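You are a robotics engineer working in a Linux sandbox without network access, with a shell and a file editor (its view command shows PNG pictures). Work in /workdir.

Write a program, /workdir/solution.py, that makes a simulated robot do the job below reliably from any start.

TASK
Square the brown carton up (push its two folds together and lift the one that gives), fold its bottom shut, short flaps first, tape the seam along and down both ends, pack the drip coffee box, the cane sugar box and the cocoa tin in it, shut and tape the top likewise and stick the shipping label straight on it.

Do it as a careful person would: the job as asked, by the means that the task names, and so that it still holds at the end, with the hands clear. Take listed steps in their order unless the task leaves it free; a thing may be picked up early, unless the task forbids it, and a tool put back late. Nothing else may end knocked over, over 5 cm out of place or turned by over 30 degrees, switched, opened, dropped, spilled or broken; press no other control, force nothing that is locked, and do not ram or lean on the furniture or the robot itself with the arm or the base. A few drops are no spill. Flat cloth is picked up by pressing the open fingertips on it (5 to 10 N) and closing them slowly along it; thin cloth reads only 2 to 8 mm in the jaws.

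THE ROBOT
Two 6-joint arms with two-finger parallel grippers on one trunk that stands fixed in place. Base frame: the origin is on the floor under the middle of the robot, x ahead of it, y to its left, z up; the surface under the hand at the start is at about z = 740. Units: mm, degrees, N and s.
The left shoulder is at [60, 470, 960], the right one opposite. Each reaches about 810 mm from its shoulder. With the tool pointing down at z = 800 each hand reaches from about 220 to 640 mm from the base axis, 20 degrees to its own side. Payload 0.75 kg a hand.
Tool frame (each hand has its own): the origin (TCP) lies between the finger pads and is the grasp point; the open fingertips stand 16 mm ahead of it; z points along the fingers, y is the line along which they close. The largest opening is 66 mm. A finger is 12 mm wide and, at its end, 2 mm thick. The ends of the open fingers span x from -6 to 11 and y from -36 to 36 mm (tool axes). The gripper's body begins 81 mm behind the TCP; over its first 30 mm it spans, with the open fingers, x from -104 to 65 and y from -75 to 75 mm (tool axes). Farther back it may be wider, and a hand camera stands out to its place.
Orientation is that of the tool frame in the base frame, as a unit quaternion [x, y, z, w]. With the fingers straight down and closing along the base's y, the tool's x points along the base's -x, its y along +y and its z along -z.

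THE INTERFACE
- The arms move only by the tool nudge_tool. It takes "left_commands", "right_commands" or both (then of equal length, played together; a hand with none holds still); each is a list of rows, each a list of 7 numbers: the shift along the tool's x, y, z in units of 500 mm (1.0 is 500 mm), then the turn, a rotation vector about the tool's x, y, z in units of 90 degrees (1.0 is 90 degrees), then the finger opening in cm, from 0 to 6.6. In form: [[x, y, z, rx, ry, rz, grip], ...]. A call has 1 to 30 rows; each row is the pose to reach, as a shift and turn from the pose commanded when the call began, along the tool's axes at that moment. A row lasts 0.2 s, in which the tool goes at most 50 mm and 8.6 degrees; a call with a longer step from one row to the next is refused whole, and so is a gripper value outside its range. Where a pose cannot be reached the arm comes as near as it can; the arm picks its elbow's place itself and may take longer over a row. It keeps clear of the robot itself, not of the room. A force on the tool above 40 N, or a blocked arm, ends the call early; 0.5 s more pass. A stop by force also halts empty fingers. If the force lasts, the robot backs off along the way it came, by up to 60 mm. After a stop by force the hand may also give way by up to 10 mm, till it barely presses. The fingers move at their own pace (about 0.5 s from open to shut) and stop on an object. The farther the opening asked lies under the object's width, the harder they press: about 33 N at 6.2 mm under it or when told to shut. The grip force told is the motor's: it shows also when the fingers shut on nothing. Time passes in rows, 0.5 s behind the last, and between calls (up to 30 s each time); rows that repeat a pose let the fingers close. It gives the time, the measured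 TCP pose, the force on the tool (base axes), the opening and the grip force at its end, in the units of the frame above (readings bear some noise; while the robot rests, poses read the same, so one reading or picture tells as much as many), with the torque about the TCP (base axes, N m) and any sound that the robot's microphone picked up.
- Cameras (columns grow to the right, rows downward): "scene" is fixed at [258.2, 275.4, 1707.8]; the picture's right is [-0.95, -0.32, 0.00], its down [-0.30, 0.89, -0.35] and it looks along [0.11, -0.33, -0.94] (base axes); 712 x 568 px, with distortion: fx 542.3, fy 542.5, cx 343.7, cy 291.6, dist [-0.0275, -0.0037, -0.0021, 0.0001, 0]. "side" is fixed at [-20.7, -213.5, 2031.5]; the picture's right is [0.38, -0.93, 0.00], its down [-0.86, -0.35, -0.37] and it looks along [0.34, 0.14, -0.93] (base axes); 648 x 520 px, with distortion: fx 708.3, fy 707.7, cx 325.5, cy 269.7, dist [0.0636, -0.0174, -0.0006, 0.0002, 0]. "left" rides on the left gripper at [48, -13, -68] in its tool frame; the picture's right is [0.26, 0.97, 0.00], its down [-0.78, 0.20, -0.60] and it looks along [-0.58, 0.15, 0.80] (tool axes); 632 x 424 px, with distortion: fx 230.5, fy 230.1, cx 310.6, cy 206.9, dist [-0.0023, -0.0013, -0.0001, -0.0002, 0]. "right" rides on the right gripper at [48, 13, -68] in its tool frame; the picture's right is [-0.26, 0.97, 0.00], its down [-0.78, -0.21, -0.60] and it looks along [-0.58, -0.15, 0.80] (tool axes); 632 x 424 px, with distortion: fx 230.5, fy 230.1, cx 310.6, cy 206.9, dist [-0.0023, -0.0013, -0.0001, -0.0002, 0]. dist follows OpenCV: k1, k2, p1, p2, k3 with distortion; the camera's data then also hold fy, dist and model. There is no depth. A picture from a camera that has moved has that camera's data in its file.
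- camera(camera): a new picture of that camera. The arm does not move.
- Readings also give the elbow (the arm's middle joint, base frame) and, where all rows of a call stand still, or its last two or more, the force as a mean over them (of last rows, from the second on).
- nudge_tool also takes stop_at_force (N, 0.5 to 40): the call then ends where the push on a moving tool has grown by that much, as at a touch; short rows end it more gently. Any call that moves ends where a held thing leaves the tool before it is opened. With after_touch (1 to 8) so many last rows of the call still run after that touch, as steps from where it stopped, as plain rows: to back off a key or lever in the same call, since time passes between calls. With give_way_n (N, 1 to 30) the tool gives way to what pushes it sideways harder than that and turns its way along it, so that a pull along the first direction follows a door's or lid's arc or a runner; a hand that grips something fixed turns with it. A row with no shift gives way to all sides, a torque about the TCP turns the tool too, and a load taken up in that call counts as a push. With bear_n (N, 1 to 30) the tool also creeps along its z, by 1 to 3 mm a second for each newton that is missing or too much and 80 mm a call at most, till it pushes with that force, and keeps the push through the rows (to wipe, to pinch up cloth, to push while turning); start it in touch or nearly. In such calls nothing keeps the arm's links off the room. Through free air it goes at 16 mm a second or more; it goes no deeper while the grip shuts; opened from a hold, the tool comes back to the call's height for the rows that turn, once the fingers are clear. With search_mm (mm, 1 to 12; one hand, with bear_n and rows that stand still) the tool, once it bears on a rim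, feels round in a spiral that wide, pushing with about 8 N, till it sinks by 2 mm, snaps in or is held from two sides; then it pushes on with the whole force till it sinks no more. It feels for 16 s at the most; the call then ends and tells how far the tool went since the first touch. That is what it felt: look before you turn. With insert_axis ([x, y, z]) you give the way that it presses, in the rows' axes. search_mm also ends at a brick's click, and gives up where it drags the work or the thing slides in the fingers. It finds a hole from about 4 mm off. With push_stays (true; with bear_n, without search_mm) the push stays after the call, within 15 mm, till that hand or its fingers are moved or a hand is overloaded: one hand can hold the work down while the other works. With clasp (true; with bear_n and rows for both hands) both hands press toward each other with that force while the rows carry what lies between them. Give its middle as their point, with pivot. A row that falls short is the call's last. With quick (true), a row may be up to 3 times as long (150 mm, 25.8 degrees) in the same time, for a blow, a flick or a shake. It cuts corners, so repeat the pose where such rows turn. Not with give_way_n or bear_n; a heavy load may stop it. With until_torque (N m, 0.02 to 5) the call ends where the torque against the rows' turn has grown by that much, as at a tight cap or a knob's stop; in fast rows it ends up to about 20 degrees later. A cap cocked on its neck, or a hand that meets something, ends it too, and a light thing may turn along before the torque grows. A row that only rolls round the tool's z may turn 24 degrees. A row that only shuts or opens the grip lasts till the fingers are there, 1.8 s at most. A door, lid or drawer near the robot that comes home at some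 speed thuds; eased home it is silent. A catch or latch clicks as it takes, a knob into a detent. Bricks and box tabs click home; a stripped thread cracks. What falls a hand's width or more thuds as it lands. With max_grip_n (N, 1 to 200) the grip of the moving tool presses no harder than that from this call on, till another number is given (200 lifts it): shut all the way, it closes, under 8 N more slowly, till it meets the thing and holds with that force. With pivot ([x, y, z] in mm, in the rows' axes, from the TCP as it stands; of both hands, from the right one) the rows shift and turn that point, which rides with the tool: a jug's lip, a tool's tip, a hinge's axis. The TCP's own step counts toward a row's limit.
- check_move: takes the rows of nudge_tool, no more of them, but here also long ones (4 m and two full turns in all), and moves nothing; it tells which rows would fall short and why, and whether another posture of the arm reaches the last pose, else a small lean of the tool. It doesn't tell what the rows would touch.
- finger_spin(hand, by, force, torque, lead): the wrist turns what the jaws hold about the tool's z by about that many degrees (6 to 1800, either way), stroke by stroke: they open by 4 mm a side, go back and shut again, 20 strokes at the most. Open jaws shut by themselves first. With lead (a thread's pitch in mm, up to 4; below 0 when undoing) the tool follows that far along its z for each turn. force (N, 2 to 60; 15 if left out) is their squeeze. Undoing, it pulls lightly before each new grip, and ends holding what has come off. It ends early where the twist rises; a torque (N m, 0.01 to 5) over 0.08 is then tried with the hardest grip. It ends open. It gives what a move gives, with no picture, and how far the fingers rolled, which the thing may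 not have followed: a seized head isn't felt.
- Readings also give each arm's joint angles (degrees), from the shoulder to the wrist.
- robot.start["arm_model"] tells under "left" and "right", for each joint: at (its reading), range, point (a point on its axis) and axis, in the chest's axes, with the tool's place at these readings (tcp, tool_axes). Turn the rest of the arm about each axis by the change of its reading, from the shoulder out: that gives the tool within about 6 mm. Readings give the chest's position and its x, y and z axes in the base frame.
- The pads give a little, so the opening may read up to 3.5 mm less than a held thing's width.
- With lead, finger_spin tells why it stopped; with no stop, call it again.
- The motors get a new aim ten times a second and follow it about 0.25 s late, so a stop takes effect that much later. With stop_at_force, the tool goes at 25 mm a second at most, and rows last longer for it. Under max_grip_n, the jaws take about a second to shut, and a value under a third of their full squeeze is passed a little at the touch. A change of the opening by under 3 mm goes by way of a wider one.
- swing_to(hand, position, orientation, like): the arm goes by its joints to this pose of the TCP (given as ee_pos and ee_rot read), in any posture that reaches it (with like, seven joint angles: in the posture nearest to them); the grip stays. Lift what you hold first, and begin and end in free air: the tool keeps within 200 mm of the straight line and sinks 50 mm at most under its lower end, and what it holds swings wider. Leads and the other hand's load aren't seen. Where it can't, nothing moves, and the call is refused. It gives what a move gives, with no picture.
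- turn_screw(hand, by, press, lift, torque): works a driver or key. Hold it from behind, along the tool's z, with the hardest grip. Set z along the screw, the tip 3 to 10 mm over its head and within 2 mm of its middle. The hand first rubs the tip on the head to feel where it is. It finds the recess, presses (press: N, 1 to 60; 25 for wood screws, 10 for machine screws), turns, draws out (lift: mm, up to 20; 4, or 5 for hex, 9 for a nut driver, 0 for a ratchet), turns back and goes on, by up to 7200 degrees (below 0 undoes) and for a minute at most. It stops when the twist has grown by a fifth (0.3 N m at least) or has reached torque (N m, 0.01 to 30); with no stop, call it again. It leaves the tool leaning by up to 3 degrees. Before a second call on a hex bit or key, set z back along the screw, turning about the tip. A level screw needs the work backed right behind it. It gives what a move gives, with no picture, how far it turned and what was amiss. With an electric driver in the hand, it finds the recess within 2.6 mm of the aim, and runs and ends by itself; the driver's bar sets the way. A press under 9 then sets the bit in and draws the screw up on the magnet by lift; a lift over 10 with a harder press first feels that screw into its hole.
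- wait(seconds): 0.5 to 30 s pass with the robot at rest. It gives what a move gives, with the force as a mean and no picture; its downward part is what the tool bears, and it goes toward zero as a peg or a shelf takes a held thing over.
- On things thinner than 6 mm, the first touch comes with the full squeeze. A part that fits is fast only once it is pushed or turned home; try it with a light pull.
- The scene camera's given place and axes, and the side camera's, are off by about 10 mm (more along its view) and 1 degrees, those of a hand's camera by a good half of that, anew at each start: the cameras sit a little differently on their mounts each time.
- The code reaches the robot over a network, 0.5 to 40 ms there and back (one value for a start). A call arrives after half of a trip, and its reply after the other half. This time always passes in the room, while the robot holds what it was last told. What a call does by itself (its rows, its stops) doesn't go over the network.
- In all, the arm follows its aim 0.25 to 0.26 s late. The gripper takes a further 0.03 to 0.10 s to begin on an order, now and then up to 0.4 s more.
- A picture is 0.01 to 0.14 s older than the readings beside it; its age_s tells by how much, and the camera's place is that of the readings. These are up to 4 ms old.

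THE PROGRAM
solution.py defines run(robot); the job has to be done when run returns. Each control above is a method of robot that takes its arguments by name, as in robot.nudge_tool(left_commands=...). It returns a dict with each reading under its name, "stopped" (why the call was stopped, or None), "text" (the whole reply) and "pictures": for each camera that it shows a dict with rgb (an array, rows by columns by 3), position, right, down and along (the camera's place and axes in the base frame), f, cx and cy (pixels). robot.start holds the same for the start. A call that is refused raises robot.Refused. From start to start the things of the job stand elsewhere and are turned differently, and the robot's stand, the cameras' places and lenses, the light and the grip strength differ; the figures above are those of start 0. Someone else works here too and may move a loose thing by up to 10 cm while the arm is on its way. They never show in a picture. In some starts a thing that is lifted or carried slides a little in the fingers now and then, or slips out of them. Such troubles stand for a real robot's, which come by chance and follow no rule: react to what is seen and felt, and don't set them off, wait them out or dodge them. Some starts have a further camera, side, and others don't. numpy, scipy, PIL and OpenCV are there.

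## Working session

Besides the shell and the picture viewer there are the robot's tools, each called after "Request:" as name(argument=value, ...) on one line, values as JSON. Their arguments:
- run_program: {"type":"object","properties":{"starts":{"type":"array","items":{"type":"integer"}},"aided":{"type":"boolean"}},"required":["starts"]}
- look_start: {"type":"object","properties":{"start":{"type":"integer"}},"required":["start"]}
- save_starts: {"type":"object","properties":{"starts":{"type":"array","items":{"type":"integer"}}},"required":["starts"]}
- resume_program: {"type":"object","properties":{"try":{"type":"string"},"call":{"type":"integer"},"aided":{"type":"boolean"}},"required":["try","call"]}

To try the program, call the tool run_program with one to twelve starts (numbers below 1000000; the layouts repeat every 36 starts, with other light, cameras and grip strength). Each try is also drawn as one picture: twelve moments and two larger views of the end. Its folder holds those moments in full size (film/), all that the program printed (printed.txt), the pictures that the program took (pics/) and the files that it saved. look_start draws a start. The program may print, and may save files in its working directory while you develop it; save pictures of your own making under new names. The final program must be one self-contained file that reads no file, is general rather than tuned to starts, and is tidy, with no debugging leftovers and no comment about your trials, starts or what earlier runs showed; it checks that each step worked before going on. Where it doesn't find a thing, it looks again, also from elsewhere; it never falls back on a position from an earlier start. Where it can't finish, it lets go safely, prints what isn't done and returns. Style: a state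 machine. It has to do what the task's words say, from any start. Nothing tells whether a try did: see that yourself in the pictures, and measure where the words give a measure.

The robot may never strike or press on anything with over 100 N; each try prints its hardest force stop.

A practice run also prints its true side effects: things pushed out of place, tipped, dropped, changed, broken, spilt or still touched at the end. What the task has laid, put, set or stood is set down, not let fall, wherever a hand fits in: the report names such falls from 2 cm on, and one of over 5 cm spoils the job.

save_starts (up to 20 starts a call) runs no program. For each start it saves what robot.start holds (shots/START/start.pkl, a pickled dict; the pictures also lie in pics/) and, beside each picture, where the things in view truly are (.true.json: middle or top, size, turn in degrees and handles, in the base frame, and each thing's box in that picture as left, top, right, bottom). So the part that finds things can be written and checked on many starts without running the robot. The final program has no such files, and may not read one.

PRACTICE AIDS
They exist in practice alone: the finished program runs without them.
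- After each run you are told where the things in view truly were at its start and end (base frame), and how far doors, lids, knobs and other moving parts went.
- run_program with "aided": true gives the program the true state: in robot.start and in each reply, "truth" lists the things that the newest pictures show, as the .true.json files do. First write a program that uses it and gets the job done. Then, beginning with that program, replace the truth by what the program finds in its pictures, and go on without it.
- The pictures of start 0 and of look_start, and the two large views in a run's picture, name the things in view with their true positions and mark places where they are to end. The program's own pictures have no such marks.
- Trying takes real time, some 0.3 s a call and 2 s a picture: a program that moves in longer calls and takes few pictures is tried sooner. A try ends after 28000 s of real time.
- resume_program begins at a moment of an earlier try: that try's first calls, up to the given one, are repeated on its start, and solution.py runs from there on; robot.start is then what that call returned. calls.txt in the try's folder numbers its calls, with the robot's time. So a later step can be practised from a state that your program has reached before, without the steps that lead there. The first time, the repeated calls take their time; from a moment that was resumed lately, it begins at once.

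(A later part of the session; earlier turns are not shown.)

Request:
run_program(starts=[20040,21024,22035,23046,24059,25069,26082,27092,28106,29116,30129,31139])

```text
start 20040: the program ran to its end; ended at 968 s after 643 calls; force stops 0; side effects: none; picture: runs/082_start20040/film.png
truly, at the start (base frame, mm): brown carton middle [435.0, -163.0, 742.0], turned -97.0 degrees; drip coffee box middle [256.0, 26.0, 761.0], turned -162.0 degrees; brown carton inside top [391.0, -157.0, 818.0], turned -97.0 degrees; cane sugar box middle [390.0, 54.0, 755.0], turned -16.0 degrees; cocoa tin middle [311.0, 159.0, 760.0], turned 67.0 degrees; shipping label middle [436.0, 169.0, 815.0], turned -84.0 degrees; brown carton left bottom flap middle [355.0, -122.0, 748.0], turned to 0.0 degrees (shut 90.0, open 0.0); brown carton front bottom flap middle [347.0, -151.0, 742.0], turned to 0.0 degrees (shut 90.0, open 0.0); brown carton left wall middle [439.0, -133.0, 748.0], turned to 2.0 degrees (shut 90.0, open 0.0); brown carton back bottom flap middle [328.0, -300.0, 751.0], turned to 0.0 degrees (shut 90.0, open 0.0); brown carton back wall middle [416.0, -311.0, 751.0], turned to 178.0 degrees (shut 90.0, open 0.0); label feeder middle [469.0, 172.0, 777.0], turned -84.0 degrees; brown carton left top flap middle [523.0, -143.0, 748.0], turned to 0.0 degrees (shut 90.0, open 0.0); brown carton front top flap middle [523.0, -174.0, 742.0], turned to 0.0 degrees (shut 90.0, open 0.0); brown carton back top flap middle [504.0, -323.0, 751.0], turned to 0.0 degrees (shut 90.0, open 0.0); leaflet middle [691.0, -219.0, 873.0], turned -100.0 degrees
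truly, at the end (base frame, mm): brown carton middle [426.0, 5.0, 792.0], turned -55.0 degrees; drip coffee box middle [338.0, -2.0, 768.0], turned -55.0 degrees; brown carton inside top [363.0, -39.0, 748.0], turned -55.0 degrees; cane sugar box middle [339.0, 0.0, 804.0], turned -56.0 degrees; cocoa tin middle [393.0, -82.0, 767.0], turned 51.0 degrees; shipping label middle [398.0, -13.0, 845.0], turned -145.0 degrees
truly, parts that move: brown carton left bottom flap turns from 90 (shut) to 0 (open) degrees: 0 at the start, 0 to 123.5 on the way, 89.7 at the end; brown carton front bottom flap turns from 90 (shut) to 0 (open) degrees: 0 at the start, 0 to 90.3 on the way, 90 at the end; brown carton left wall turns from 90 (shut) to 0 (open) degrees: 2 at the start, 2 to 135 on the way, 89.8 at the end; brown carton back bottom flap turns from 90 (shut) to 0 (open) degrees: 0 at the start, -1.4 to 90.3 on the way, 89.9 at the end; brown carton back wall turns from 90 (shut) to 0 (open) degrees: 178 at the start, 45 to 178 on the way, 90.2 at the end; brown carton left top flap turns from 90 (shut) to 0 (open) degrees: 0 at the start, -53 to 104.3 on the way, 89.9 at the end; brown carton front top flap turns from 90 (shut) to 0 (open) degrees: 0 at the start, -51.7 to 90.3 on the way, 90.3 at the end; brown carton back top flap turns from 90 (shut) to 0 (open) degrees: 0 at the start, -47.7 to 90.3 on the way, 89.7 at the end

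start 21024: the program ran to its end; ended at 927 s after 614 calls; force stops 0; side effects: none; picture: runs/082_start21024/film.png
truly, at the start (base frame, mm): brown carton middle [401.0, -126.0, 742.0], turned -89.0 degrees; drip coffee box middle [382.0, 290.0, 761.0], turned -33.0 degrees; brown carton inside top [357.0, -127.0, 818.0], turned -89.0 degrees; cane sugar box middle [322.0, 65.0, 755.0], turned 114.0 degrees; cocoa tin middle [432.0, 86.0, 760.0], turned 63.0 degrees; shipping label middle [509.0, 271.0, 815.0], turned -101.0 degrees; brown carton left wall middle [401.0, -96.0, 748.0], turned to 2.0 degrees (shut 90.0, open 0.0); brown carton back wall middle [404.0, -276.0, 751.0], turned to 178.0 degrees (shut 90.0, open 0.0); brown carton front bottom flap middle [313.0, -127.0, 742.0], turned to 0.0 degrees (shut 90.0, open 0.0); brown carton left bottom flap middle [316.0, -97.0, 748.0], turned to 0.0 degrees (shut 90.0, open 0.0); brown carton back bottom flap middle [316.0, -277.0, 751.0], turned to 0.0 degrees (shut 90.0, open 0.0); brown carton left top flap middle [486.0, -94.0, 748.0], turned to 0.0 degrees (shut 90.0, open 0.0); brown carton front top flap middle [490.0, -124.0, 742.0], turned to 0.0 degrees (shut 90.0, open 0.0); brown carton back top flap middle [493.0, -274.0, 751.0], turned to 0.0 degrees (shut 90.0, open 0.0); label feeder middle [541.0, 265.0, 777.0], turned -101.0 degrees; red tape gun middle [450.0, -536.0, 769.0], turned 32.0 degrees
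truly, at the end (base frame, mm): brown carton middle [438.0, 26.0, 793.0], turned -51.0 degrees; drip coffee box middle [349.0, 13.0, 768.0], turned -51.0 degrees; brown carton inside top [378.0, -22.0, 748.0], turned -51.0 degrees; cane sugar box middle [345.0, 14.0, 804.0], turned 130.0 degrees; cocoa tin middle [408.0, -61.0, 767.0], turned 72.0 degrees; shipping label middle [404.0, 4.0, 845.0], turned -142.0 degrees
truly, parts that move: brown carton left wall turns from 90 (shut) to 0 (open) degrees: 2 at the start, 2 to 135 on the way, 89.9 at the end; brown carton back wall turns from 90 (shut) to 0 (open) degrees: 178 at the start, 45 to 178 on the way, 90.1 at the end; brown carton front bottom flap turns from 90 (shut) to 0 (open) degrees: 0 at the start, 0 to 90.3 on the way, 90 at the end; brown carton left bottom flap turns from 90 (shut) to 0 (open) degrees: 0 at the start, 0 to 126.4 on the way, 89.7 at the end; brown carton back bottom flap turns from 90 (shut) to 0 (open) degrees: 0 at the start, -1.5 to 90.3 on the way, 89.9 at the end; brown carton left top flap turns from 90 (shut) to 0 (open) degrees: 0 at the start, -53.2 to 104.3 on the way, 89.9 at the end; brown carton front top flap turns from 90 (shut) to 0 (open) degrees: 0 at the start, -49.9 to 90.3 on the way, 90.3 at the end; brown carton back top flap turns from 90 (shut) to 0 (open) degrees: 0 at the start, -47.6 to 90.3 on the way, 89.7 at the end

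start 22035: the program ran to its end; ended at 921 s after 629 calls; force stops 0; side effects: none; picture: runs/082_start22035/film.png
truly, at the start (base frame, mm): brown carton middle [441.0, -59.0, 742.0], turned -90.0 degrees; drip coffee box middle [526.0, 113.0, 761.0], turned -25.0 degrees; brown carton inside top [397.0, -58.0, 818.0], turned -90.0 degrees; cane sugar box middle [487.0, 302.0, 755.0], turned 103.0 degrees; cocoa tin middle [353.0, 168.0, 760.0], turned -48.0 degrees; shipping label middle [609.0, 292.0, 815.0], turned -106.0 degrees; brown carton left bottom flap middle [357.0, -28.0, 748.0], turned to 0.0 degrees (shut 90.0, open 0.0); brown carton front bottom flap middle [353.0, -58.0, 742.0], turned to 0.0 degrees (shut 90.0, open 0.0); brown carton left wall middle [441.0, -28.0, 748.0], turned to 2.0 degrees (shut 90.0, open 0.0); brown carton back bottom flap middle [352.0, -208.0, 751.0], turned to 0.0 degrees (shut 90.0, open 0.0); brown carton back wall middle [441.0, -208.0, 751.0], turned to 178.0 degrees (shut 90.0, open 0.0); brown carton right bottom flap middle [356.0, -238.0, 744.0], turned to -0.0 degrees (shut 90.0, open 0.0); brown carton right wall middle [441.0, -239.0, 744.0], turned to 2.0 degrees (shut 90.0, open 0.0); brown carton left top flap middle [526.0, -29.0, 748.0], turned to 0.0 degrees (shut 90.0, open 0.0); brown carton front top flap middle [530.0, -59.0, 742.0], turned to 0.0 degrees (shut 90.0, open 0.0); brown carton back top flap middle [530.0, -209.0, 751.0], turned to 0.0 degrees (shut 90.0, open 0.0)
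truly, at the end (base frame, mm): brown carton middle [432.0, 24.0, 792.0], turned -51.0 degrees; drip coffee box middle [340.0, 10.0, 768.0], turned -50.0 degrees; brown carton inside top [372.0, -24.0, 748.0], turned -51.0 degrees; cane sugar box middle [341.0, 13.0, 804.0], turned -51.0 degrees; cocoa tin middle [404.0, -63.0, 767.0], turned -41.0 degrees; shipping label middle [397.0, 1.0, 845.0], turned -142.0 degrees
truly, parts that move: brown carton left bottom flap turns from 90 (shut) to 0 (open) degrees: 0 at the start, 0 to 124.7 on the way, 89.7 at the end; brown carton front bottom flap turns from 90 (shut) to 0 (open) degrees: 0 at the start, 0 to 90.3 on the way, 90 at the end; brown carton left wall turns from 90 (shut) to 0 (open) degrees: 2 at the start, 2 to 135 on the way, 89.8 at the end; brown carton back bottom flap turns from 90 (shut) to 0 (open) degrees: 0 at the start, -0.7 to 90.3 on the way, 90 at the end; brown carton back wall turns from 90 (shut) to 0 (open) degrees: 178 at the start, 45 to 178 on the way, 90.2 at the end; brown carton right bottom flap turns from 90 (shut) to 0 (open) degrees: -0 at the start, -0 to 121.5 on the way, 89.7 at the end; brown carton right wall turns from 90 (shut) to 0 (open) degrees: 2 at the start, 2 to 135 on the way, 89.8 at the end; brown carton left top flap turns from 90 (shut) to 0 (open) degrees: 0 at the start, -52 to 104.3 on the way, 89.9 at the end

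start 23046: the program ran to its end; ended at 977 s after 652 calls; force stops 1, the hardest at 40 N; side effects: none; picture: runs/082_start23046/film.png
truly, at the start (base frame, mm): brown carton middle [363.0, -234.0, 742.0], turned -104.0 degrees; drip coffee box middle [334.0, 21.0, 761.0], turned 70.0 degrees; brown carton inside top [320.0, -223.0, 818.0], turned -104.0 degrees; cane sugar box middle [476.0, -62.0, 755.0], turned 169.0 degrees; cocoa tin middle [331.0, 163.0, 760.0], turned 91.0 degrees; shipping label middle [459.0, 145.0, 815.0], turned -87.0 degrees; label feeder middle [492.0, 147.0, 777.0], turned -87.0 degrees; brown carton back wall middle [327.0, -379.0, 751.0], turned to 178.0 degrees (shut 90.0, open 0.0); brown carton back top flap middle [413.0, -401.0, 751.0], turned to 0.0 degrees (shut 90.0, open 0.0); brown carton left wall middle [371.0, -205.0, 748.0], turned to 2.0 degrees (shut 90.0, open 0.0); brown carton front top flap middle [450.0, -255.0, 742.0], turned to 0.0 degrees (shut 90.0, open 0.0); brown carton left top flap middle [453.0, -225.0, 748.0], turned to 0.0 degrees (shut 90.0, open 0.0); brown carton back bottom flap middle [241.0, -358.0, 751.0], turned to 0.0 degrees (shut 90.0, open 0.0); brown carton front bottom flap middle [277.0, -213.0, 742.0], turned to 0.0 degrees (shut 90.0, open 0.0); brown carton left bottom flap middle [288.0, -184.0, 748.0], turned to 0.0 degrees (shut 90.0, open 0.0); brown carton right bottom flap middle [238.0, -388.0, 744.0], turned to -0.0 degrees (shut 90.0, open 0.0)
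truly, at the end (base frame, mm): brown carton middle [431.0, 7.0, 792.0], turned -54.0 degrees; drip coffee box middle [339.0, -1.0, 768.0], turned 126.0 degrees; brown carton inside top [368.0, -37.0, 748.0], turned -54.0 degrees; cane sugar box middle [342.0, -2.0, 804.0], turned 126.0 degrees; cocoa tin middle [394.0, -80.0, 767.0], turned 41.0 degrees; shipping label middle [397.0, -12.0, 845.0], turned -143.0 degrees
truly, parts that move: brown carton back wall turns from 90 (shut) to 0 (open) degrees: 178 at the start, 45 to 178 on the way, 90.2 at the end; brown carton back top flap turns from 90 (shut) to 0 (open) degrees: 0 at the start, -45.5 to 90.3 on the way, 89.7 at the end; brown carton left wall turns from 90 (shut) to 0 (open) degrees: 2 at the start, 2 to 135 on the way, 89.8 at the end; brown carton front top flap turns from 90 (shut) to 0 (open) degrees: 0 at the start, -43 to 90.3 on the way, 90.3 at the end; brown carton left top flap turns from 90 (shut) to 0 (open) degrees: 0 at the start, -54.1 to 104.3 on the way, 89.9 at the end; brown carton back bottom flap turns from 90 (shut) to 0 (open) degrees: 0 at the start, -1.5 to 90.3 on the way, 90 at the end; brown carton front bottom flap turns from 90 (shut) to 0 (open) degrees: 0 at the start, 0 to 90.3 on the way, 90 at the end; brown carton left bottom flap turns from 90 (shut) to 0 (open) degrees: 0 at the start, 0 to 125.8 on the way, 89.7 at the end
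square: stopped in row 11 (left hand): the force on the tool passed its limit at 40 N (the readings are from after the stop); the commanded pose is now the measured one

start 24059: the program ran to its end; ended at 1026 s after 696 calls; force stops 0; side effects: none; picture: runs/082_start24059/film.png
truly, at the start (base frame, mm): brown carton middle [433.0, -197.0, 742.0], turned -90.0 degrees; drip coffee box middle [416.0, 12.0, 761.0], turned -29.0 degrees; brown carton inside top [388.0, -197.0, 818.0], turned -90.0 degrees; cane sugar box middle [358.0, 115.0, 755.0], turned 9.0 degrees; cocoa tin middle [550.0, -42.0, 760.0], turned 172.0 degrees; shipping label middle [531.0, 108.0, 815.0], turned -90.0 degrees; brown carton left bottom flap middle [348.0, -167.0, 748.0], turned to 0.0 degrees (shut 90.0, open 0.0); brown carton front bottom flap middle [344.0, -197.0, 742.0], turned to 0.0 degrees (shut 90.0, open 0.0); brown carton left wall middle [433.0, -167.0, 748.0], turned to 2.0 degrees (shut 90.0, open 0.0); brown carton back bottom flap middle [344.0, -347.0, 751.0], turned to 0.0 degrees (shut 90.0, open 0.0); brown carton back wall middle [433.0, -347.0, 751.0], turned to 178.0 degrees (shut 90.0, open 0.0); brown carton left top flap middle [518.0, -167.0, 748.0], turned to 0.0 degrees (shut 90.0, open 0.0); brown carton front top flap middle [522.0, -197.0, 742.0], turned to 0.0 degrees (shut 90.0, open 0.0); brown carton back top flap middle [522.0, -347.0, 751.0], turned to 0.0 degrees (shut 90.0, open 0.0); label feeder middle [564.0, 108.0, 777.0], turned -90.0 degrees
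truly, at the end (base frame, mm): brown carton middle [443.0, 32.0, 792.0], turned -51.0 degrees; drip coffee box middle [354.0, 17.0, 768.0], turned -49.0 degrees; brown carton inside top [384.0, -17.0, 748.0], turned -51.0 degrees; cane sugar box middle [351.0, 19.0, 804.0], turned -49.0 degrees; cocoa tin middle [413.0, -57.0, 767.0], turned 158.0 degrees; shipping label middle [410.0, 10.0, 845.0], turned -138.0 degrees
truly, parts that move: brown carton left bottom flap turns from 90 (shut) to 0 (open) degrees: 0 at the start, 0 to 124 on the way, 89.7 at the end; brown carton front bottom flap turns from 90 (shut) to 0 (open) degrees: 0 at the start, 0 to 90.3 on the way, 90 at the end; brown carton left wall turns from 90 (shut) to 0 (open) degrees: 2 at the start, 2 to 135 on the way, 89.9 at the end; brown carton back bottom flap turns from 90 (shut) to 0 (open) degrees: 0 at the start, -1.3 to 90.3 on the way, 90 at the end; brown carton back wall turns from 90 (shut) to 0 (open) degrees: 178 at the start, 45 to 178 on the way, 90.1 at the end; brown carton left top flap turns from 90 (shut) to 0 (open) degrees: 0 at the start, -52.2 to 104.3 on the way, 89.9 at the end; brown carton front top flap turns from 90 (shut) to 0 (open) degrees: 0 at the start, -47.5 to 90.3 on the way, 90.3 at the end; brown carton back top flap turns from 90 (shut) to 0 (open) degrees: 0 at the start, -47 to 90.3 on the way, 89.7 at the end
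clear_table: stopped in row 11 (right hand): the held thing left the tool; the commanded pose is now the measured one
pack: stopped in row 11 (left hand): the held thing left the tool; the commanded pose is now the measured one

start 25069: the program ran to its end; ended at 960 s after 640 calls; force stops 0; side effects: none; picture: runs/082_start25069/film.png
truly, at the start (base frame, mm): brown carton middle [333.0, -170.0, 742.0], turned -78.0 degrees; drip coffee box middle [555.0, 0.0, 761.0], turned -6.0 degrees; brown carton inside top [289.0, -179.0, 818.0], turned -78.0 degrees; cane sugar box middle [426.0, 87.0, 755.0], turned -82.0 degrees; cocoa tin middle [295.0, 224.0, 760.0], turned -106.0 degrees; shipping label middle [587.0, 174.0, 815.0], turned -84.0 degrees; brown carton back wall middle [364.0, -316.0, 751.0], turned to 178.0 degrees (shut 90.0, open 0.0); brown carton back top flap middle [451.0, -298.0, 751.0], turned to 0.0 degrees (shut 90.0, open 0.0); brown carton front top flap middle [420.0, -151.0, 742.0], turned to 0.0 degrees (shut 90.0, open 0.0); brown carton left wall middle [327.0, -140.0, 748.0], turned to 2.0 degrees (shut 90.0, open 0.0); brown carton back bottom flap middle [277.0, -335.0, 751.0], turned to 0.0 degrees (shut 90.0, open 0.0); brown carton left top flap middle [410.0, -123.0, 748.0], turned to 0.0 degrees (shut 90.0, open 0.0); brown carton front bottom flap middle [246.0, -188.0, 742.0], turned to 0.0 degrees (shut 90.0, open 0.0); brown carton left bottom flap middle [244.0, -158.0, 748.0], turned to 0.0 degrees (shut 90.0, open 0.0); red tape gun middle [547.0, -537.0, 769.0], turned 3.0 degrees; leaflet middle [776.0, -200.0, 873.0], turned -95.0 degrees
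truly, at the end (base frame, mm): brown carton middle [434.0, 34.0, 792.0], turned -51.0 degrees; drip coffee box middle [347.0, 21.0, 768.0], turned -51.0 degrees; brown carton inside top [374.0, -14.0, 748.0], turned -51.0 degrees; cane sugar box middle [345.0, 20.0, 804.0], turned -50.0 degrees; cocoa tin middle [407.0, -53.0, 767.0], turned -80.0 degrees; shipping label middle [401.0, 14.0, 845.0], turned -141.0 degrees
truly, parts that move: brown carton back wall turns from 90 (shut) to 0 (open) degrees: 178 at the start, 45 to 178 on the way, 90.3 at the end; brown carton back top flap turns from 90 (shut) to 0 (open) degrees: 0 at the start, -47 to 90.3 on the way, 89.5 at the end; brown carton front top flap turns from 90 (shut) to 0 (open) degrees: 0 at the start, -51 to 90.3 on the way, 90.2 at the end; brown carton left wall turns from 90 (shut) to 0 (open) degrees: 2 at the start, 2 to 135 on the way, 89.7 at the end; brown carton back bottom flap turns from 90 (shut) to 0 (open) degrees: 0 at the start, 0 to 90.3 on the way, 89.9 at the end; brown carton left top flap turns from 90 (shut) to 0 (open) degrees: 0 at the start, -53.3 to 104.3 on the way, 89.9 at the end; brown carton front bottom flap turns from 90 (shut) to 0 (open) degrees: 0 at the start, 0 to 90.3 on the way, 90 at the end; brown carton left bottom flap turns from 90 (shut) to 0 (open) degrees: 0 at the start, 0 to 123.4 on the way, 89.7 at the end

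start 26082: the program ran to its end; ended at 1176 s after 796 calls; force stops 0; side effects: none; picture: runs/082_start26082/film.png
truly, at the start (base frame, mm): brown carton middle [453.0, -220.0, 742.0], turned -107.0 degrees; drip coffee box middle [349.0, 1.0, 761.0], turned -75.0 degrees; brown carton inside top [411.0, -207.0, 818.0], turned -107.0 degrees; cane sugar box middle [357.0, 162.0, 755.0], turned 33.0 degrees; cocoa tin middle [447.0, -31.0, 760.0], turned -6.0 degrees; shipping label middle [461.0, 92.0, 815.0], turned -90.0 degrees; brown carton back wall middle [408.0, -363.0, 751.0], turned to 178.0 degrees (shut 90.0, open 0.0); brown carton back bottom flap middle [323.0, -337.0, 751.0], turned to 0.0 degrees (shut 90.0, open 0.0); brown carton right bottom flap middle [318.0, -367.0, 744.0], turned to -0.0 degrees (shut 90.0, open 0.0); brown carton back top flap middle [493.0, -390.0, 751.0], turned to 0.0 degrees (shut 90.0, open 0.0); brown carton front bottom flap middle [368.0, -194.0, 742.0], turned to 0.0 degrees (shut 90.0, open 0.0); brown carton left wall middle [462.0, -191.0, 748.0], turned to 2.0 degrees (shut 90.0, open 0.0); brown carton left bottom flap middle [381.0, -166.0, 748.0], turned to 0.0 degrees (shut 90.0, open 0.0); brown carton front top flap middle [538.0, -247.0, 742.0], turned to 0.0 degrees (shut 90.0, open 0.0); brown carton left top flap middle [543.0, -217.0, 748.0], turned to 0.0 degrees (shut 90.0, open 0.0); label feeder middle [494.0, 92.0, 777.0], turned -90.0 degrees
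truly, at the end (base frame, mm): brown carton middle [412.0, -2.0, 792.0], turned -56.0 degrees; drip coffee box middle [324.0, -10.0, 768.0], turned -55.0 degrees; brown carton inside top [349.0, -44.0, 748.0], turned -56.0 degrees; cane sugar box middle [323.0, -8.0, 804.0], turned -54.0 degrees; cocoa tin middle [377.0, -88.0, 767.0], turned 5.0 degrees; shipping label middle [376.0, -20.0, 845.0], turned -145.0 degrees
truly, parts that move: brown carton back wall turns from 90 (shut) to 0 (open) degrees: 178 at the start, 45 to 178 on the way, 90.2 at the end; brown carton back bottom flap turns from 90 (shut) to 0 (open) degrees: 0 at the start, -1.5 to 90.3 on the way, 90 at the end; brown carton right bottom flap turns from 90 (shut) to 0 (open) degrees: -0 at the start, -0 to 113 on the way, 89.7 at the end; brown carton back top flap turns from 90 (shut) to 0 (open) degrees: 0 at the start, -46.6 to 90.3 on the way, 89.7 at the end; brown carton front bottom flap turns from 90 (shut) to 0 (open) degrees: 0 at the start, 0 to 90.3 on the way, 90 at the end; brown carton left wall turns from 90 (shut) to 0 (open) degrees: 2 at the start, 2 to 135 on the way, 89.8 at the end; brown carton left bottom flap turns from 90 (shut) to 0 (open) degrees: 0 at the start, 0 to 123.7 on the way, 89.7 at the end; brown carton front top flap turns from 90 (shut) to 0 (open) degrees: 0 at the start, -48.8 to 90.3 on the way, 90.2 at the end

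start 27092: the program ran to its end; ended at 959 s after 633 calls; force stops 0; side effects: none; picture: runs/082_start27092/film.png
truly, at the start (base frame, mm): brown carton middle [501.0, -223.0, 742.0], turned -74.0 degrees; drip coffee box middle [345.0, -44.0, 761.0], turned -131.0 degrees; brown carton inside top [458.0, -235.0, 818.0], turned -74.0 degrees; cane sugar box middle [410.0, 250.0, 755.0], turned 124.0 degrees; cocoa tin middle [525.0, 32.0, 760.0], turned 34.0 degrees; shipping label middle [583.0, 190.0, 815.0], turned -118.0 degrees; filter bell middle [433.0, 720.0, 822.0], turned -90.0 degrees; spent cartridge middle [433.0, 720.0, 817.0], turned -90.0 degrees; brown carton left bottom flap middle [411.0, -217.0, 748.0], turned to 0.0 degrees (shut 90.0, open 0.0); brown carton front bottom flap middle [416.0, -247.0, 742.0], turned to 0.0 degrees (shut 90.0, open 0.0); scrap tray middle [423.0, 505.0, 754.0], turned -90.0 degrees; brown carton left wall middle [493.0, -194.0, 748.0], turned to 2.0 degrees (shut 90.0, open 0.0); new cartridge middle [433.0, 920.0, 787.0], turned -90.0 degrees; brown carton left top flap middle [575.0, -171.0, 748.0], turned to 0.0 degrees (shut 90.0, open 0.0); brown carton back bottom flap middle [456.0, -391.0, 751.0], turned to 0.0 degrees (shut 90.0, open 0.0); brown carton front top flap middle [587.0, -199.0, 742.0], turned to 0.0 degrees (shut 90.0, open 0.0)
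truly, at the end (base frame, mm): brown carton middle [433.0, 29.0, 792.0], turned -51.0 degrees; drip coffee box middle [340.0, 14.0, 768.0], turned -51.0 degrees; cane sugar box middle [340.0, 16.0, 804.0], turned 130.0 degrees; cocoa tin middle [405.0, -57.0, 767.0], turned 66.0 degrees; shipping label middle [401.0, 9.0, 845.0], turned -141.0 degrees
truly, parts that move: brown carton left bottom flap turns from 90 (shut) to 0 (open) degrees: 0 at the start, 0 to 124.3 on the way, 89.7 at the end; brown carton front bottom flap turns from 90 (shut) to 0 (open) degrees: 0 at the start, 0 to 90.3 on the way, 90 at the end; brown carton left wall turns from 90 (shut) to 0 (open) degrees: 2 at the start, 2 to 135 on the way, 89.8 at the end; brown carton left top flap turns from 90 (shut) to 0 (open) degrees: 0 at the start, -50.7 to 104.3 on the way, 89.9 at the end; brown carton back bottom flap turns from 90 (shut) to 0 (open) degrees: 0 at the start, -1.1 to 90.3 on the way, 90 at the end; brown carton front top flap turns from 90 (shut) to 0 (open) degrees: 0 at the start, -56.5 to 90.3 on the way, 90.3 at the end; brown carton back wall turns from 90 (shut) to 0 (open) degrees: 178 at the start, 45 to 178 on the way, 90.2 at the end; brown carton right bottom flap turns from 90 (shut) to 0 (open) degrees: -0 at the start, -0 to 104.5 on the way, 89.7 at the end

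start 28106: the program ran to its end; ended at 1058 s after 694 calls; force stops 0; side effects: none; picture: runs/082_start28106/film.png
truly, at the start (base frame, mm): brown carton middle [396.0, -138.0, 742.0], turned -103.0 degrees; drip coffee box middle [306.0, 79.0, 761.0], turned -83.0 degrees; brown carton inside top [353.0, -128.0, 818.0], turned -103.0 degrees; cane sugar box middle [337.0, 245.0, 755.0], turned 47.0 degrees; cocoa tin middle [520.0, 18.0, 760.0], turned 157.0 degrees; shipping label middle [473.0, 199.0, 815.0], turned -87.0 degrees; brown carton left wall middle [403.0, -108.0, 748.0], turned to 2.0 degrees (shut 90.0, open 0.0); brown carton back wall middle [362.0, -284.0, 751.0], turned to 178.0 degrees (shut 90.0, open 0.0); brown carton front bottom flap middle [310.0, -118.0, 742.0], turned to 0.0 degrees (shut 90.0, open 0.0); brown carton left bottom flap middle [321.0, -89.0, 748.0], turned to 0.0 degrees (shut 90.0, open 0.0); brown carton left top flap middle [486.0, -128.0, 748.0], turned to 0.0 degrees (shut 90.0, open 0.0); brown carton front top flap middle [483.0, -158.0, 742.0], turned to 0.0 degrees (shut 90.0, open 0.0); brown carton back bottom flap middle [276.0, -264.0, 751.0], turned to 0.0 degrees (shut 90.0, open 0.0); brown carton back top flap middle [449.0, -304.0, 751.0], turned to 0.0 degrees (shut 90.0, open 0.0); brown carton right bottom flap middle [273.0, -294.0, 744.0], turned to -0.0 degrees (shut 90.0, open 0.0); label feeder middle [506.0, 200.0, 777.0], turned -87.0 degrees
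truly, at the end (base frame, mm): brown carton middle [432.0, 31.0, 792.0], turned -52.0 degrees; drip coffee box middle [344.0, 15.0, 768.0], turned -51.0 degrees; brown carton inside top [372.0, -17.0, 748.0], turned -52.0 degrees; cane sugar box middle [342.0, 15.0, 804.0], turned -51.0 degrees; cocoa tin middle [405.0, -60.0, 767.0], turned 140.0 degrees; shipping label middle [403.0, 8.0, 845.0], turned -140.0 degrees
truly, parts that move: brown carton left wall turns from 90 (shut) to 0 (open) degrees: 2 at the start, 2 to 135 on the way, 89.9 at the end; brown carton back wall turns from 90 (shut) to 0 (open) degrees: 178 at the start, 45 to 178 on the way, 90.1 at the end; brown carton front bottom flap turns from 90 (shut) to 0 (open) degrees: 0 at the start, 0 to 90.3 on the way, 90 at the end; brown carton left bottom flap turns from 90 (shut) to 0 (open) degrees: 0 at the start, 0 to 122.4 on the way, 89.7 at the end; brown carton left top flap turns from 90 (shut) to 0 (open) degrees: 0 at the start, -52.5 to 104.3 on the way, 90 at the end; brown carton front top flap turns from 90 (shut) to 0 (open) degrees: 0 at the start, -51.7 to 90.3 on the way, 90.3 at the end; brown carton back bottom flap turns from 90 (shut) to 0 (open) degrees: 0 at the start, -1.5 to 90.3 on the way, 90 at the end; brown carton back top flap turns from 90 (shut) to 0 (open) degrees: 0 at the start, -48 to 90.3 on the way, 89.6 at the end
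stand_up: the carton has been moved
tape: stopped in row 4 (right hand): the held thing left the tool; the commanded pose is now the measured one

start 29116: the program ran to its end; ended at 1354 s after 932 calls; force stops 0; side effects: none; picture: runs/082_start29116/film.png
truly, at the start (base frame, mm): brown carton middle [378.0, -256.0, 742.0], turned -16.0 degrees; drip coffee box middle [403.0, 221.0, 761.0], turned -173.0 degrees; brown carton inside top [365.0, -299.0, 818.0], turned -16.0 degrees; cane sugar box middle [573.0, 12.0, 755.0], turned -164.0 degrees; cocoa tin middle [415.0, -46.0, 760.0], turned 32.0 degrees; shipping label middle [552.0, 148.0, 815.0], turned -86.0 degrees; brown carton back wall middle [522.0, -297.0, 751.0], turned to 178.0 degrees (shut 90.0, open 0.0); brown carton back bottom flap middle [498.0, -382.0, 751.0], turned to 0.0 degrees (shut 90.0, open 0.0); brown carton front bottom flap middle [353.0, -342.0, 742.0], turned to 0.0 degrees (shut 90.0, open 0.0); brown carton left bottom flap middle [325.0, -330.0, 748.0], turned to 0.0 degrees (shut 90.0, open 0.0); brown carton left wall middle [349.0, -248.0, 748.0], turned to 2.0 degrees (shut 90.0, open 0.0); brown carton right bottom flap middle [528.0, -387.0, 744.0], turned to -0.0 degrees (shut 90.0, open 0.0); brown carton back top flap middle [546.0, -211.0, 751.0], turned to 0.0 degrees (shut 90.0, open 0.0); brown carton front top flap middle [402.0, -171.0, 742.0], turned to 0.0 degrees (shut 90.0, open 0.0); brown carton left top flap middle [372.0, -166.0, 748.0], turned to 0.0 degrees (shut 90.0, open 0.0); red tape gun middle [540.0, -617.0, 769.0], turned 14.0 degrees
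truly, at the end (base frame, mm): brown carton middle [437.0, 39.0, 792.0], turned -50.0 degrees; drip coffee box middle [349.0, 23.0, 768.0], turned 131.0 degrees; cane sugar box middle [350.0, 23.0, 804.0], turned 131.0 degrees; cocoa tin middle [409.0, -49.0, 767.0], turned 62.0 degrees; shipping label middle [405.0, 18.0, 845.0], turned -139.0 degrees; filter bell middle [433.0, 670.0, 822.0], turned -90.0 degrees
truly, parts that move: brown carton back wall turns from 90 (shut) to 0 (open) degrees: 178 at the start, 45 to 178 on the way, 90 at the end; brown carton back bottom flap turns from 90 (shut) to 0 (open) degrees: 0 at the start, -1.5 to 90.3 on the way, 90 at the end; brown carton front bottom flap turns from 90 (shut) to 0 (open) degrees: 0 at the start, 0 to 90.3 on the way, 90 at the end; brown carton left bottom flap turns from 90 (shut) to 0 (open) degrees: 0 at the start, 0 to 125.8 on the way, 89.7 at the end; brown carton left wall turns from 90 (shut) to 0 (open) degrees: 2 at the start, 2 to 135 on the way, 90 at the end; brown carton right bottom flap turns from 90 (shut) to 0 (open) degrees: -0 at the start, -0 to 104.1 on the way, 89.7 at the end; brown carton back top flap turns from 90 (shut) to 0 (open) degrees: 0 at the start, -47.5 to 90.3 on the way, 89.7 at the end; brown carton front top flap turns from 90 (shut) to 0 (open) degrees: 0 at the start, -51.4 to 90.3 on the way, 90.3 at the end
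square: stopped in row 7 (right hand): the arm was blocked (hand on something outside); the commanded pose is now the measured one
square: a fingertip slipped off a fold
stand_up: the carton had sprung back
square: stopped in row 6 (right hand): the arm was blocked (hand on something outside); the commanded pose is now the measured one
square: stopped in row 6 (right hand): the arm was blocked (hand on something outside); the commanded pose is now the measured one
tape: the roller is not where it should be

start 30129: the program ran to its end; ended at 927 s after 628 calls; force stops 0; side effects: none; picture: runs/082_start30129/film.png
truly, at the start (base frame, mm): brown carton middle [350.0, -161.0, 742.0], turned -95.0 degrees; drip coffee box middle [315.0, 28.0, 761.0], turned -17.0 degrees; brown carton inside top [306.0, -158.0, 818.0], turned -95.0 degrees; cane sugar box middle [357.0, 259.0, 755.0], turned -45.0 degrees; cocoa tin middle [499.0, 38.0, 760.0], turned 142.0 degrees; shipping label middle [555.0, 176.0, 815.0], turned -63.0 degrees; brown carton left wall middle [353.0, -131.0, 748.0], turned to 2.0 degrees (shut 90.0, open 0.0); brown carton left bottom flap middle [268.0, -124.0, 748.0], turned to 0.0 degrees (shut 90.0, open 0.0); brown carton front bottom flap middle [262.0, -154.0, 742.0], turned to 0.0 degrees (shut 90.0, open 0.0); brown carton left top flap middle [438.0, -138.0, 748.0], turned to 0.0 degrees (shut 90.0, open 0.0); brown carton front top flap middle [439.0, -169.0, 742.0], turned to 0.0 degrees (shut 90.0, open 0.0); brown carton back wall middle [338.0, -311.0, 751.0], turned to 178.0 degrees (shut 90.0, open 0.0); brown carton back bottom flap middle [250.0, -303.0, 751.0], turned to 0.0 degrees (shut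 90.0, open 0.0); brown carton right wall middle [336.0, -341.0, 744.0], turned to 2.0 degrees (shut 90.0, open 0.0); brown carton back top flap middle [427.0, -318.0, 751.0], turned to 0.0 degrees (shut 90.0, open 0.0); brown carton right bottom flap middle [251.0, -334.0, 744.0], turned to -0.0 degrees (shut 90.0, open 0.0)
truly, at the end (base frame, mm): brown carton middle [434.0, 29.0, 792.0], turned -51.0 degrees; drip coffee box middle [344.0, 16.0, 768.0], turned -51.0 degrees; cane sugar box middle [343.0, 16.0, 804.0], turned -50.0 degrees; cocoa tin middle [404.0, -60.0, 767.0], turned 139.0 degrees; shipping label middle [555.0, 176.0, 815.0], turned -63.0 degrees
truly, parts that move: brown carton left wall turns from 90 (shut) to 0 (open) degrees: 2 at the start, 2 to 135 on the way, 89.9 at the end; brown carton left bottom flap turns from 90 (shut) to 0 (open) degrees: 0 at the start, 0 to 124.8 on the way, 89.7 at the end; brown carton front bottom flap turns from 90 (shut) to 0 (open) degrees: 0 at the start, 0 to 90.3 on the way, 90 at the end; brown carton left top flap turns from 90 (shut) to 0 (open) degrees: 0 at the start, -53.1 to 104.3 on the way, 87.1 at the end; brown carton front top flap turns from 90 (shut) to 0 (open) degrees: 0 at the start, -50 to 90.3 on the way, 52.1 at the end; brown carton back wall turns from 90 (shut) to 0 (open) degrees: 178 at the start, 45 to 178 on the way, 90.1 at the end; brown carton back bottom flap turns from 90 (shut) to 0 (open) degrees: 0 at the start, -1.4 to 90.3 on the way, 90 at the end; brown carton right wall turns from 90 (shut) to 0 (open) degrees: 2 at the start, 2 to 135 on the way, 89.9 at the end
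tape: stopped in row 21 (right hand): the held thing left the tool; the commanded pose is now the measured one
check_gun: the right arm has no room for this
check_gun: the right arm has no room for this
check_gun: the right arm has no room for this
check_gun: the right arm has no room for this
check_gun: the right arm has no room for this
tape: the right arm has no room for this
tape: the right arm has no room for this
tape: the right arm has no room for this
Not done: taping the top, the label, putting the tape gun back

start 31139: the program ran to its end; ended at 943 s after 626 calls; force stops 0; side effects: none; picture: runs/082_start31139/film.png
truly, at the start (base frame, mm): brown carton middle [359.0, -139.0, 742.0], turned -93.0 degrees; drip coffee box middle [326.0, 68.0, 761.0], turned -10.0 degrees; brown carton inside top [314.0, -137.0, 818.0], turned -93.0 degrees; cane sugar box middle [408.0, 184.0, 755.0], turned 107.0 degrees; cocoa tin middle [555.0, -44.0, 760.0], turned 37.0 degrees; shipping label middle [540.0, 159.0, 815.0], turned -86.0 degrees; brown carton back wall middle [350.0, -289.0, 751.0], turned to 178.0 degrees (shut 90.0, open 0.0); brown carton left wall middle [360.0, -109.0, 748.0], turned to 2.0 degrees (shut 90.0, open 0.0); brown carton left top flap middle [445.0, -114.0, 748.0], turned to 0.0 degrees (shut 90.0, open 0.0); brown carton front top flap middle [447.0, -144.0, 742.0], turned to 0.0 degrees (shut 90.0, open 0.0); brown carton back top flap middle [439.0, -294.0, 751.0], turned to 0.0 degrees (shut 90.0, open 0.0); brown carton left bottom flap middle [275.0, -105.0, 748.0], turned to 0.0 degrees (shut 90.0, open 0.0); brown carton front bottom flap middle [270.0, -134.0, 742.0], turned to 0.0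 degrees (shut 90.0, open 0.0); brown carton back bottom flap middle [262.0, -284.0, 751.0], turned to 0.0 degrees (shut 90.0, open 0.0); label feeder middle [572.0, 161.0, 777.0], turned -86.0 degrees
truly, at the end (base frame, mm): brown carton middle [433.0, 34.0, 792.0], turned -50.0 degrees; drip coffee box middle [344.0, 22.0, 768.0], turned -50.0 degrees; brown carton inside top [374.0, -15.0, 748.0], turned -50.0 degrees; cane sugar box middle [341.0, 22.0, 804.0], turned 130.0 degrees; cocoa tin middle [406.0, -56.0, 767.0], turned 68.0 degrees; shipping label middle [398.0, 17.0, 845.0], turned -139.0 degrees
truly, parts that move: brown carton back wall turns from 90 (shut) to 0 (open) degrees: 178 at the start, 45 to 178 on the way, 90.3 at the end; brown carton left wall turns from 90 (shut) to 0 (open) degrees: 2 at the start, 2 to 135 on the way, 89.7 at the end; brown carton left top flap turns from 90 (shut) to 0 (open) degrees: 0 at the start, -54.1 to 104.3 on the way, 89.9 at the end; brown carton front top flap turns from 90 (shut) to 0 (open) degrees: 0 at the start, -50.8 to 90.3 on the way, 90.2 at the end; brown carton back top flap turns from 90 (shut) to 0 (open) degrees: 0 at the start, -46 to 90.3 on the way, 89.7 at the end; brown carton left bottom flap turns from 90 (shut) to 0 (open) degrees: 0 at the start, 0 to 124.3 on the way, 89.7 at the end; brown carton front bottom flap turns from 90 (shut) to 0 (open) degrees: 0 at the start, 0 to 90.3 on the way, 90 at the end; brown carton back bottom flap turns from 90 (shut) to 0 (open) degrees: 0 at the start, -1.5 to 90.3 on the way, 89.9 at the end
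```

```bash
cd /workdir; python3 tools/ends.py 082; ls runs/082_start30129/pics | grep png | sort -n | tail -32 | tr '\n' ' '; ls runs/082_start29116/pics | grep png | sort -n | sed -n 18,60p | tr '\n' ' '; sed -n 315,420p src/i_job.py
```

```text
567_right.png 571_right.png 574_right.png 578_right.png 581_right.png 585_right.png 588_right.png 593_right.png 596_right.png 599_left.png 602_right.png 604_left.png 606_right.png 612_right.png 618_right.png 621_right.png 624_left.png 627_right.png 629_left.png 631_right.png 638_right.png 644_right.png 647_right.png 650_left.png 653_right.png 655_left.png 657_right.png 663_right.png 669_right.png 672_right.png 675_left.png 679_right.png 066_scene.png 069_left.png 073_left.png 077_left.png 082_left.png 085_right.png 091_left.png 107_left.png 124_right.png 143_left.png 157_right.png 166_right.png 174_right.png 178_scene.png 197_left.png 201_right.png 205_right.png 210_scene.png 227_left.png 232_right.png 235_left.png 238_right.png 259_left.png 263_right.png 268_right.png 272_scene.png 291_left.png 295_right.png 299_right.png 304_scene.png 322_left.png 326_right.png 330_right.png 338_right.png 342_scene.png 367_left.png 372_right.png 378_scene.png 391_left.png 395_right.png 401_scene.png 426_left.png 432_right.png         return room < -leeway and room < self.spare_room(self.bare_spot(name)) - 15

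    def clear_table(self):
        """Move the goods that are in the way to the left, the nearest first."""
        goods, shoulder = self.scene.goods, self.hands.left.shoulder
        for name in sorted(GOODS, key=lambda name: norm(goods[name].origin - shoulder)):
            if self.in_the_way(name, 5) and self.may_repeat(name, 4):
                self.park(name)
                return "clear_table"
        return "lay_out"

    def spots(self, name, *ranges):
        """The places in these ranges of x, y and heading, each with the gap that a good there leaves to other things;
        the fingers widen upward, so beside a taller thing it counts for less."""
        good = self.scene.goods[name]
        others = [block for other, block in self.hands.blocks.items() if other != name]
        for place in itertools.product(*ranges):
            spot = Block(*place, *2 * good.half, good.top)
            yield spot, min(spot.gap(other) - np.clip(0.3 * (other.top - spot.top), 0, 15) for other in others)

    def bare_spot(self, name):
        def merit(spot, gap):
            room = min(8, spot.samples()[:, 0].min() - 270, 2 * (gap - 28))
            off_table = 1 - self.eyes.bare[spot.beside(self.eyes.cells) < 8].mean()
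            if room < -60 or off_table > 0.3:
                return -math.inf
            askew = abs(spot.heading - heading_of(spot.origin - self.hands.left.shoulder))
            liking = spot.origin[1] - 0.3 * spot.origin[0] - askew
            return min(room, self.spare_room(spot)) - 300 * off_table + liking / 50

        spots = self.spots(name, range(300, 600, 20), range(190, 420, 15), (-90, -45, 0))
        return max(spots, key=lambda spot: merit(*spot))[0]

    def middle_spot(self, name):
        """A free spot that both hands reach well."""
        spots = self.spots(name, range(330, 480, 20), range(-20, 140, 20), (20, 45))
        return max(spots, key=lambda spot: 5 * min(spot[1], 35) - norm(spot[0].origin - (380, 30, 0)))[0]

    def carry_paths(self, arm, name, ways, target):
        return [carry_path(arm, self.scene.goods[name], target, way) for way in ways]

    def room_to_carry(self, arm, name, ways, target, steps=None):
        paths = [path[:steps] for path in self.carry_paths(arm, name, ways, target)]
        return self.hands.plan(arm, paths, ("carton", name)).room

    def park(self, name):
        """Carry a good to a bare spot; one that the left hand cannot take, the right hand brings nearer."""
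        def on_table(spot):
            return Frame(*spot.origin[:2], spot.heading, TABLE)

        hands, scene = self.hands, self.scene
        ways = [Way(pitch, swing, skew, 0, 0, TABLE + 105)
                for skew in (0, 18) for pitch in (85, 70, 55, 42) for swing in SWINGS[name]]
        arm, spot = hands.left, self.bare_spot(name)
        if (room := self.room_to_carry(arm, name, ways, on_table(spot), 6)) < 3:
            middle = self.middle_spot(name)
            if self.room_to_carry(hands.right, name, ways, on_table(middle)) > room + 1:
                arm, spot = hands.right, middle
        self.carry(arm, name, ways, lambda: on_table(spot))
        scene.goods[name] = hands.blocks[name] = spot
        hands.rest(hands.right)

    def pull_clear(self, name):
        """Drag a good out from under the label or from beside the feeder; a lying tin only along its axis."""
        def merit(shift):
            halfway, there = (Block(*(good.origin + shift * t)[:2], good.heading, *2 * good.half) for t in (.5, 1))
            gaps = [min(map(spot.gap, others)) for spot in (halfway, there)]
            return 3 * min(gaps[0], 0) + min(gaps[1], 35) - norm(shift) / 20 - norm(there.origin - (400, 200, 0)) / 20

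        good = self.scene.goods[name]
        others = [block for other, block in self.hands.blocks.items() if other != name]
        turns = (90, -90) if name == TIN and good.half[0] != good.half[1] else range(0, 360, 30)
        shift = max((far * toward(good.heading + turned) for far in (60, 90, 120) for turned in turns), key=merit)
        drag_good(self.hands, name, good, shift)
        good.origin = good.origin + shift
        self.scene.see_good(name)

    def carry(self, arm, name, ways, target, look_at_target=None):
        """Reach for a good, look at it from close by, take it and set it down on the frame that target() gives."""
        hands, scene = self.hands, self.scene
        arm.tip = TIP
        for _ in range(TRIES):
            if scene.goods[name].gap(hands.blocks["feeder"]) < 0:
                hands.rest(hands.right)
                self.pull_clear(name)
            before = scene.goods[name]
            hands.rest(hands.other(arm))
            path = hands.enter(arm, self.carry_paths(arm, name, ways, target()), ("carton", name))
            hands.move_one(arm, path[1], step=25)
            sighting = scene.seek_good(name, [self.eyes.snap(arm)], 130)
            if sighting.quality > 0.5 and norm(sighting.x[:2] - before.origin[:2]) < 15:
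                break
            hands.move_one(arm, path[0], step=25)
            hands.rest(hands.right)
            scene.see_good(name, sighting)
        else:
            raise Setback(f"the {name} does not stay where it was seen")
        scene.see_good(name, sighting, 0.5)
        good = scene.goods[name]
        way = min(ways, key=lambda way: arm.goal.steps_to(carry_path(arm, good, target(), way)[1], 20, 6))
        pick_up(hands, arm, name, carry_path(arm, good, target(), way), 2 * good.half[1])
        del hands.blocks[name]
        if look_at_target:
            look_at_target()
        set_down(hands, arm, carry_path(arm, good, target(), way), 2 * good.half[1])
```

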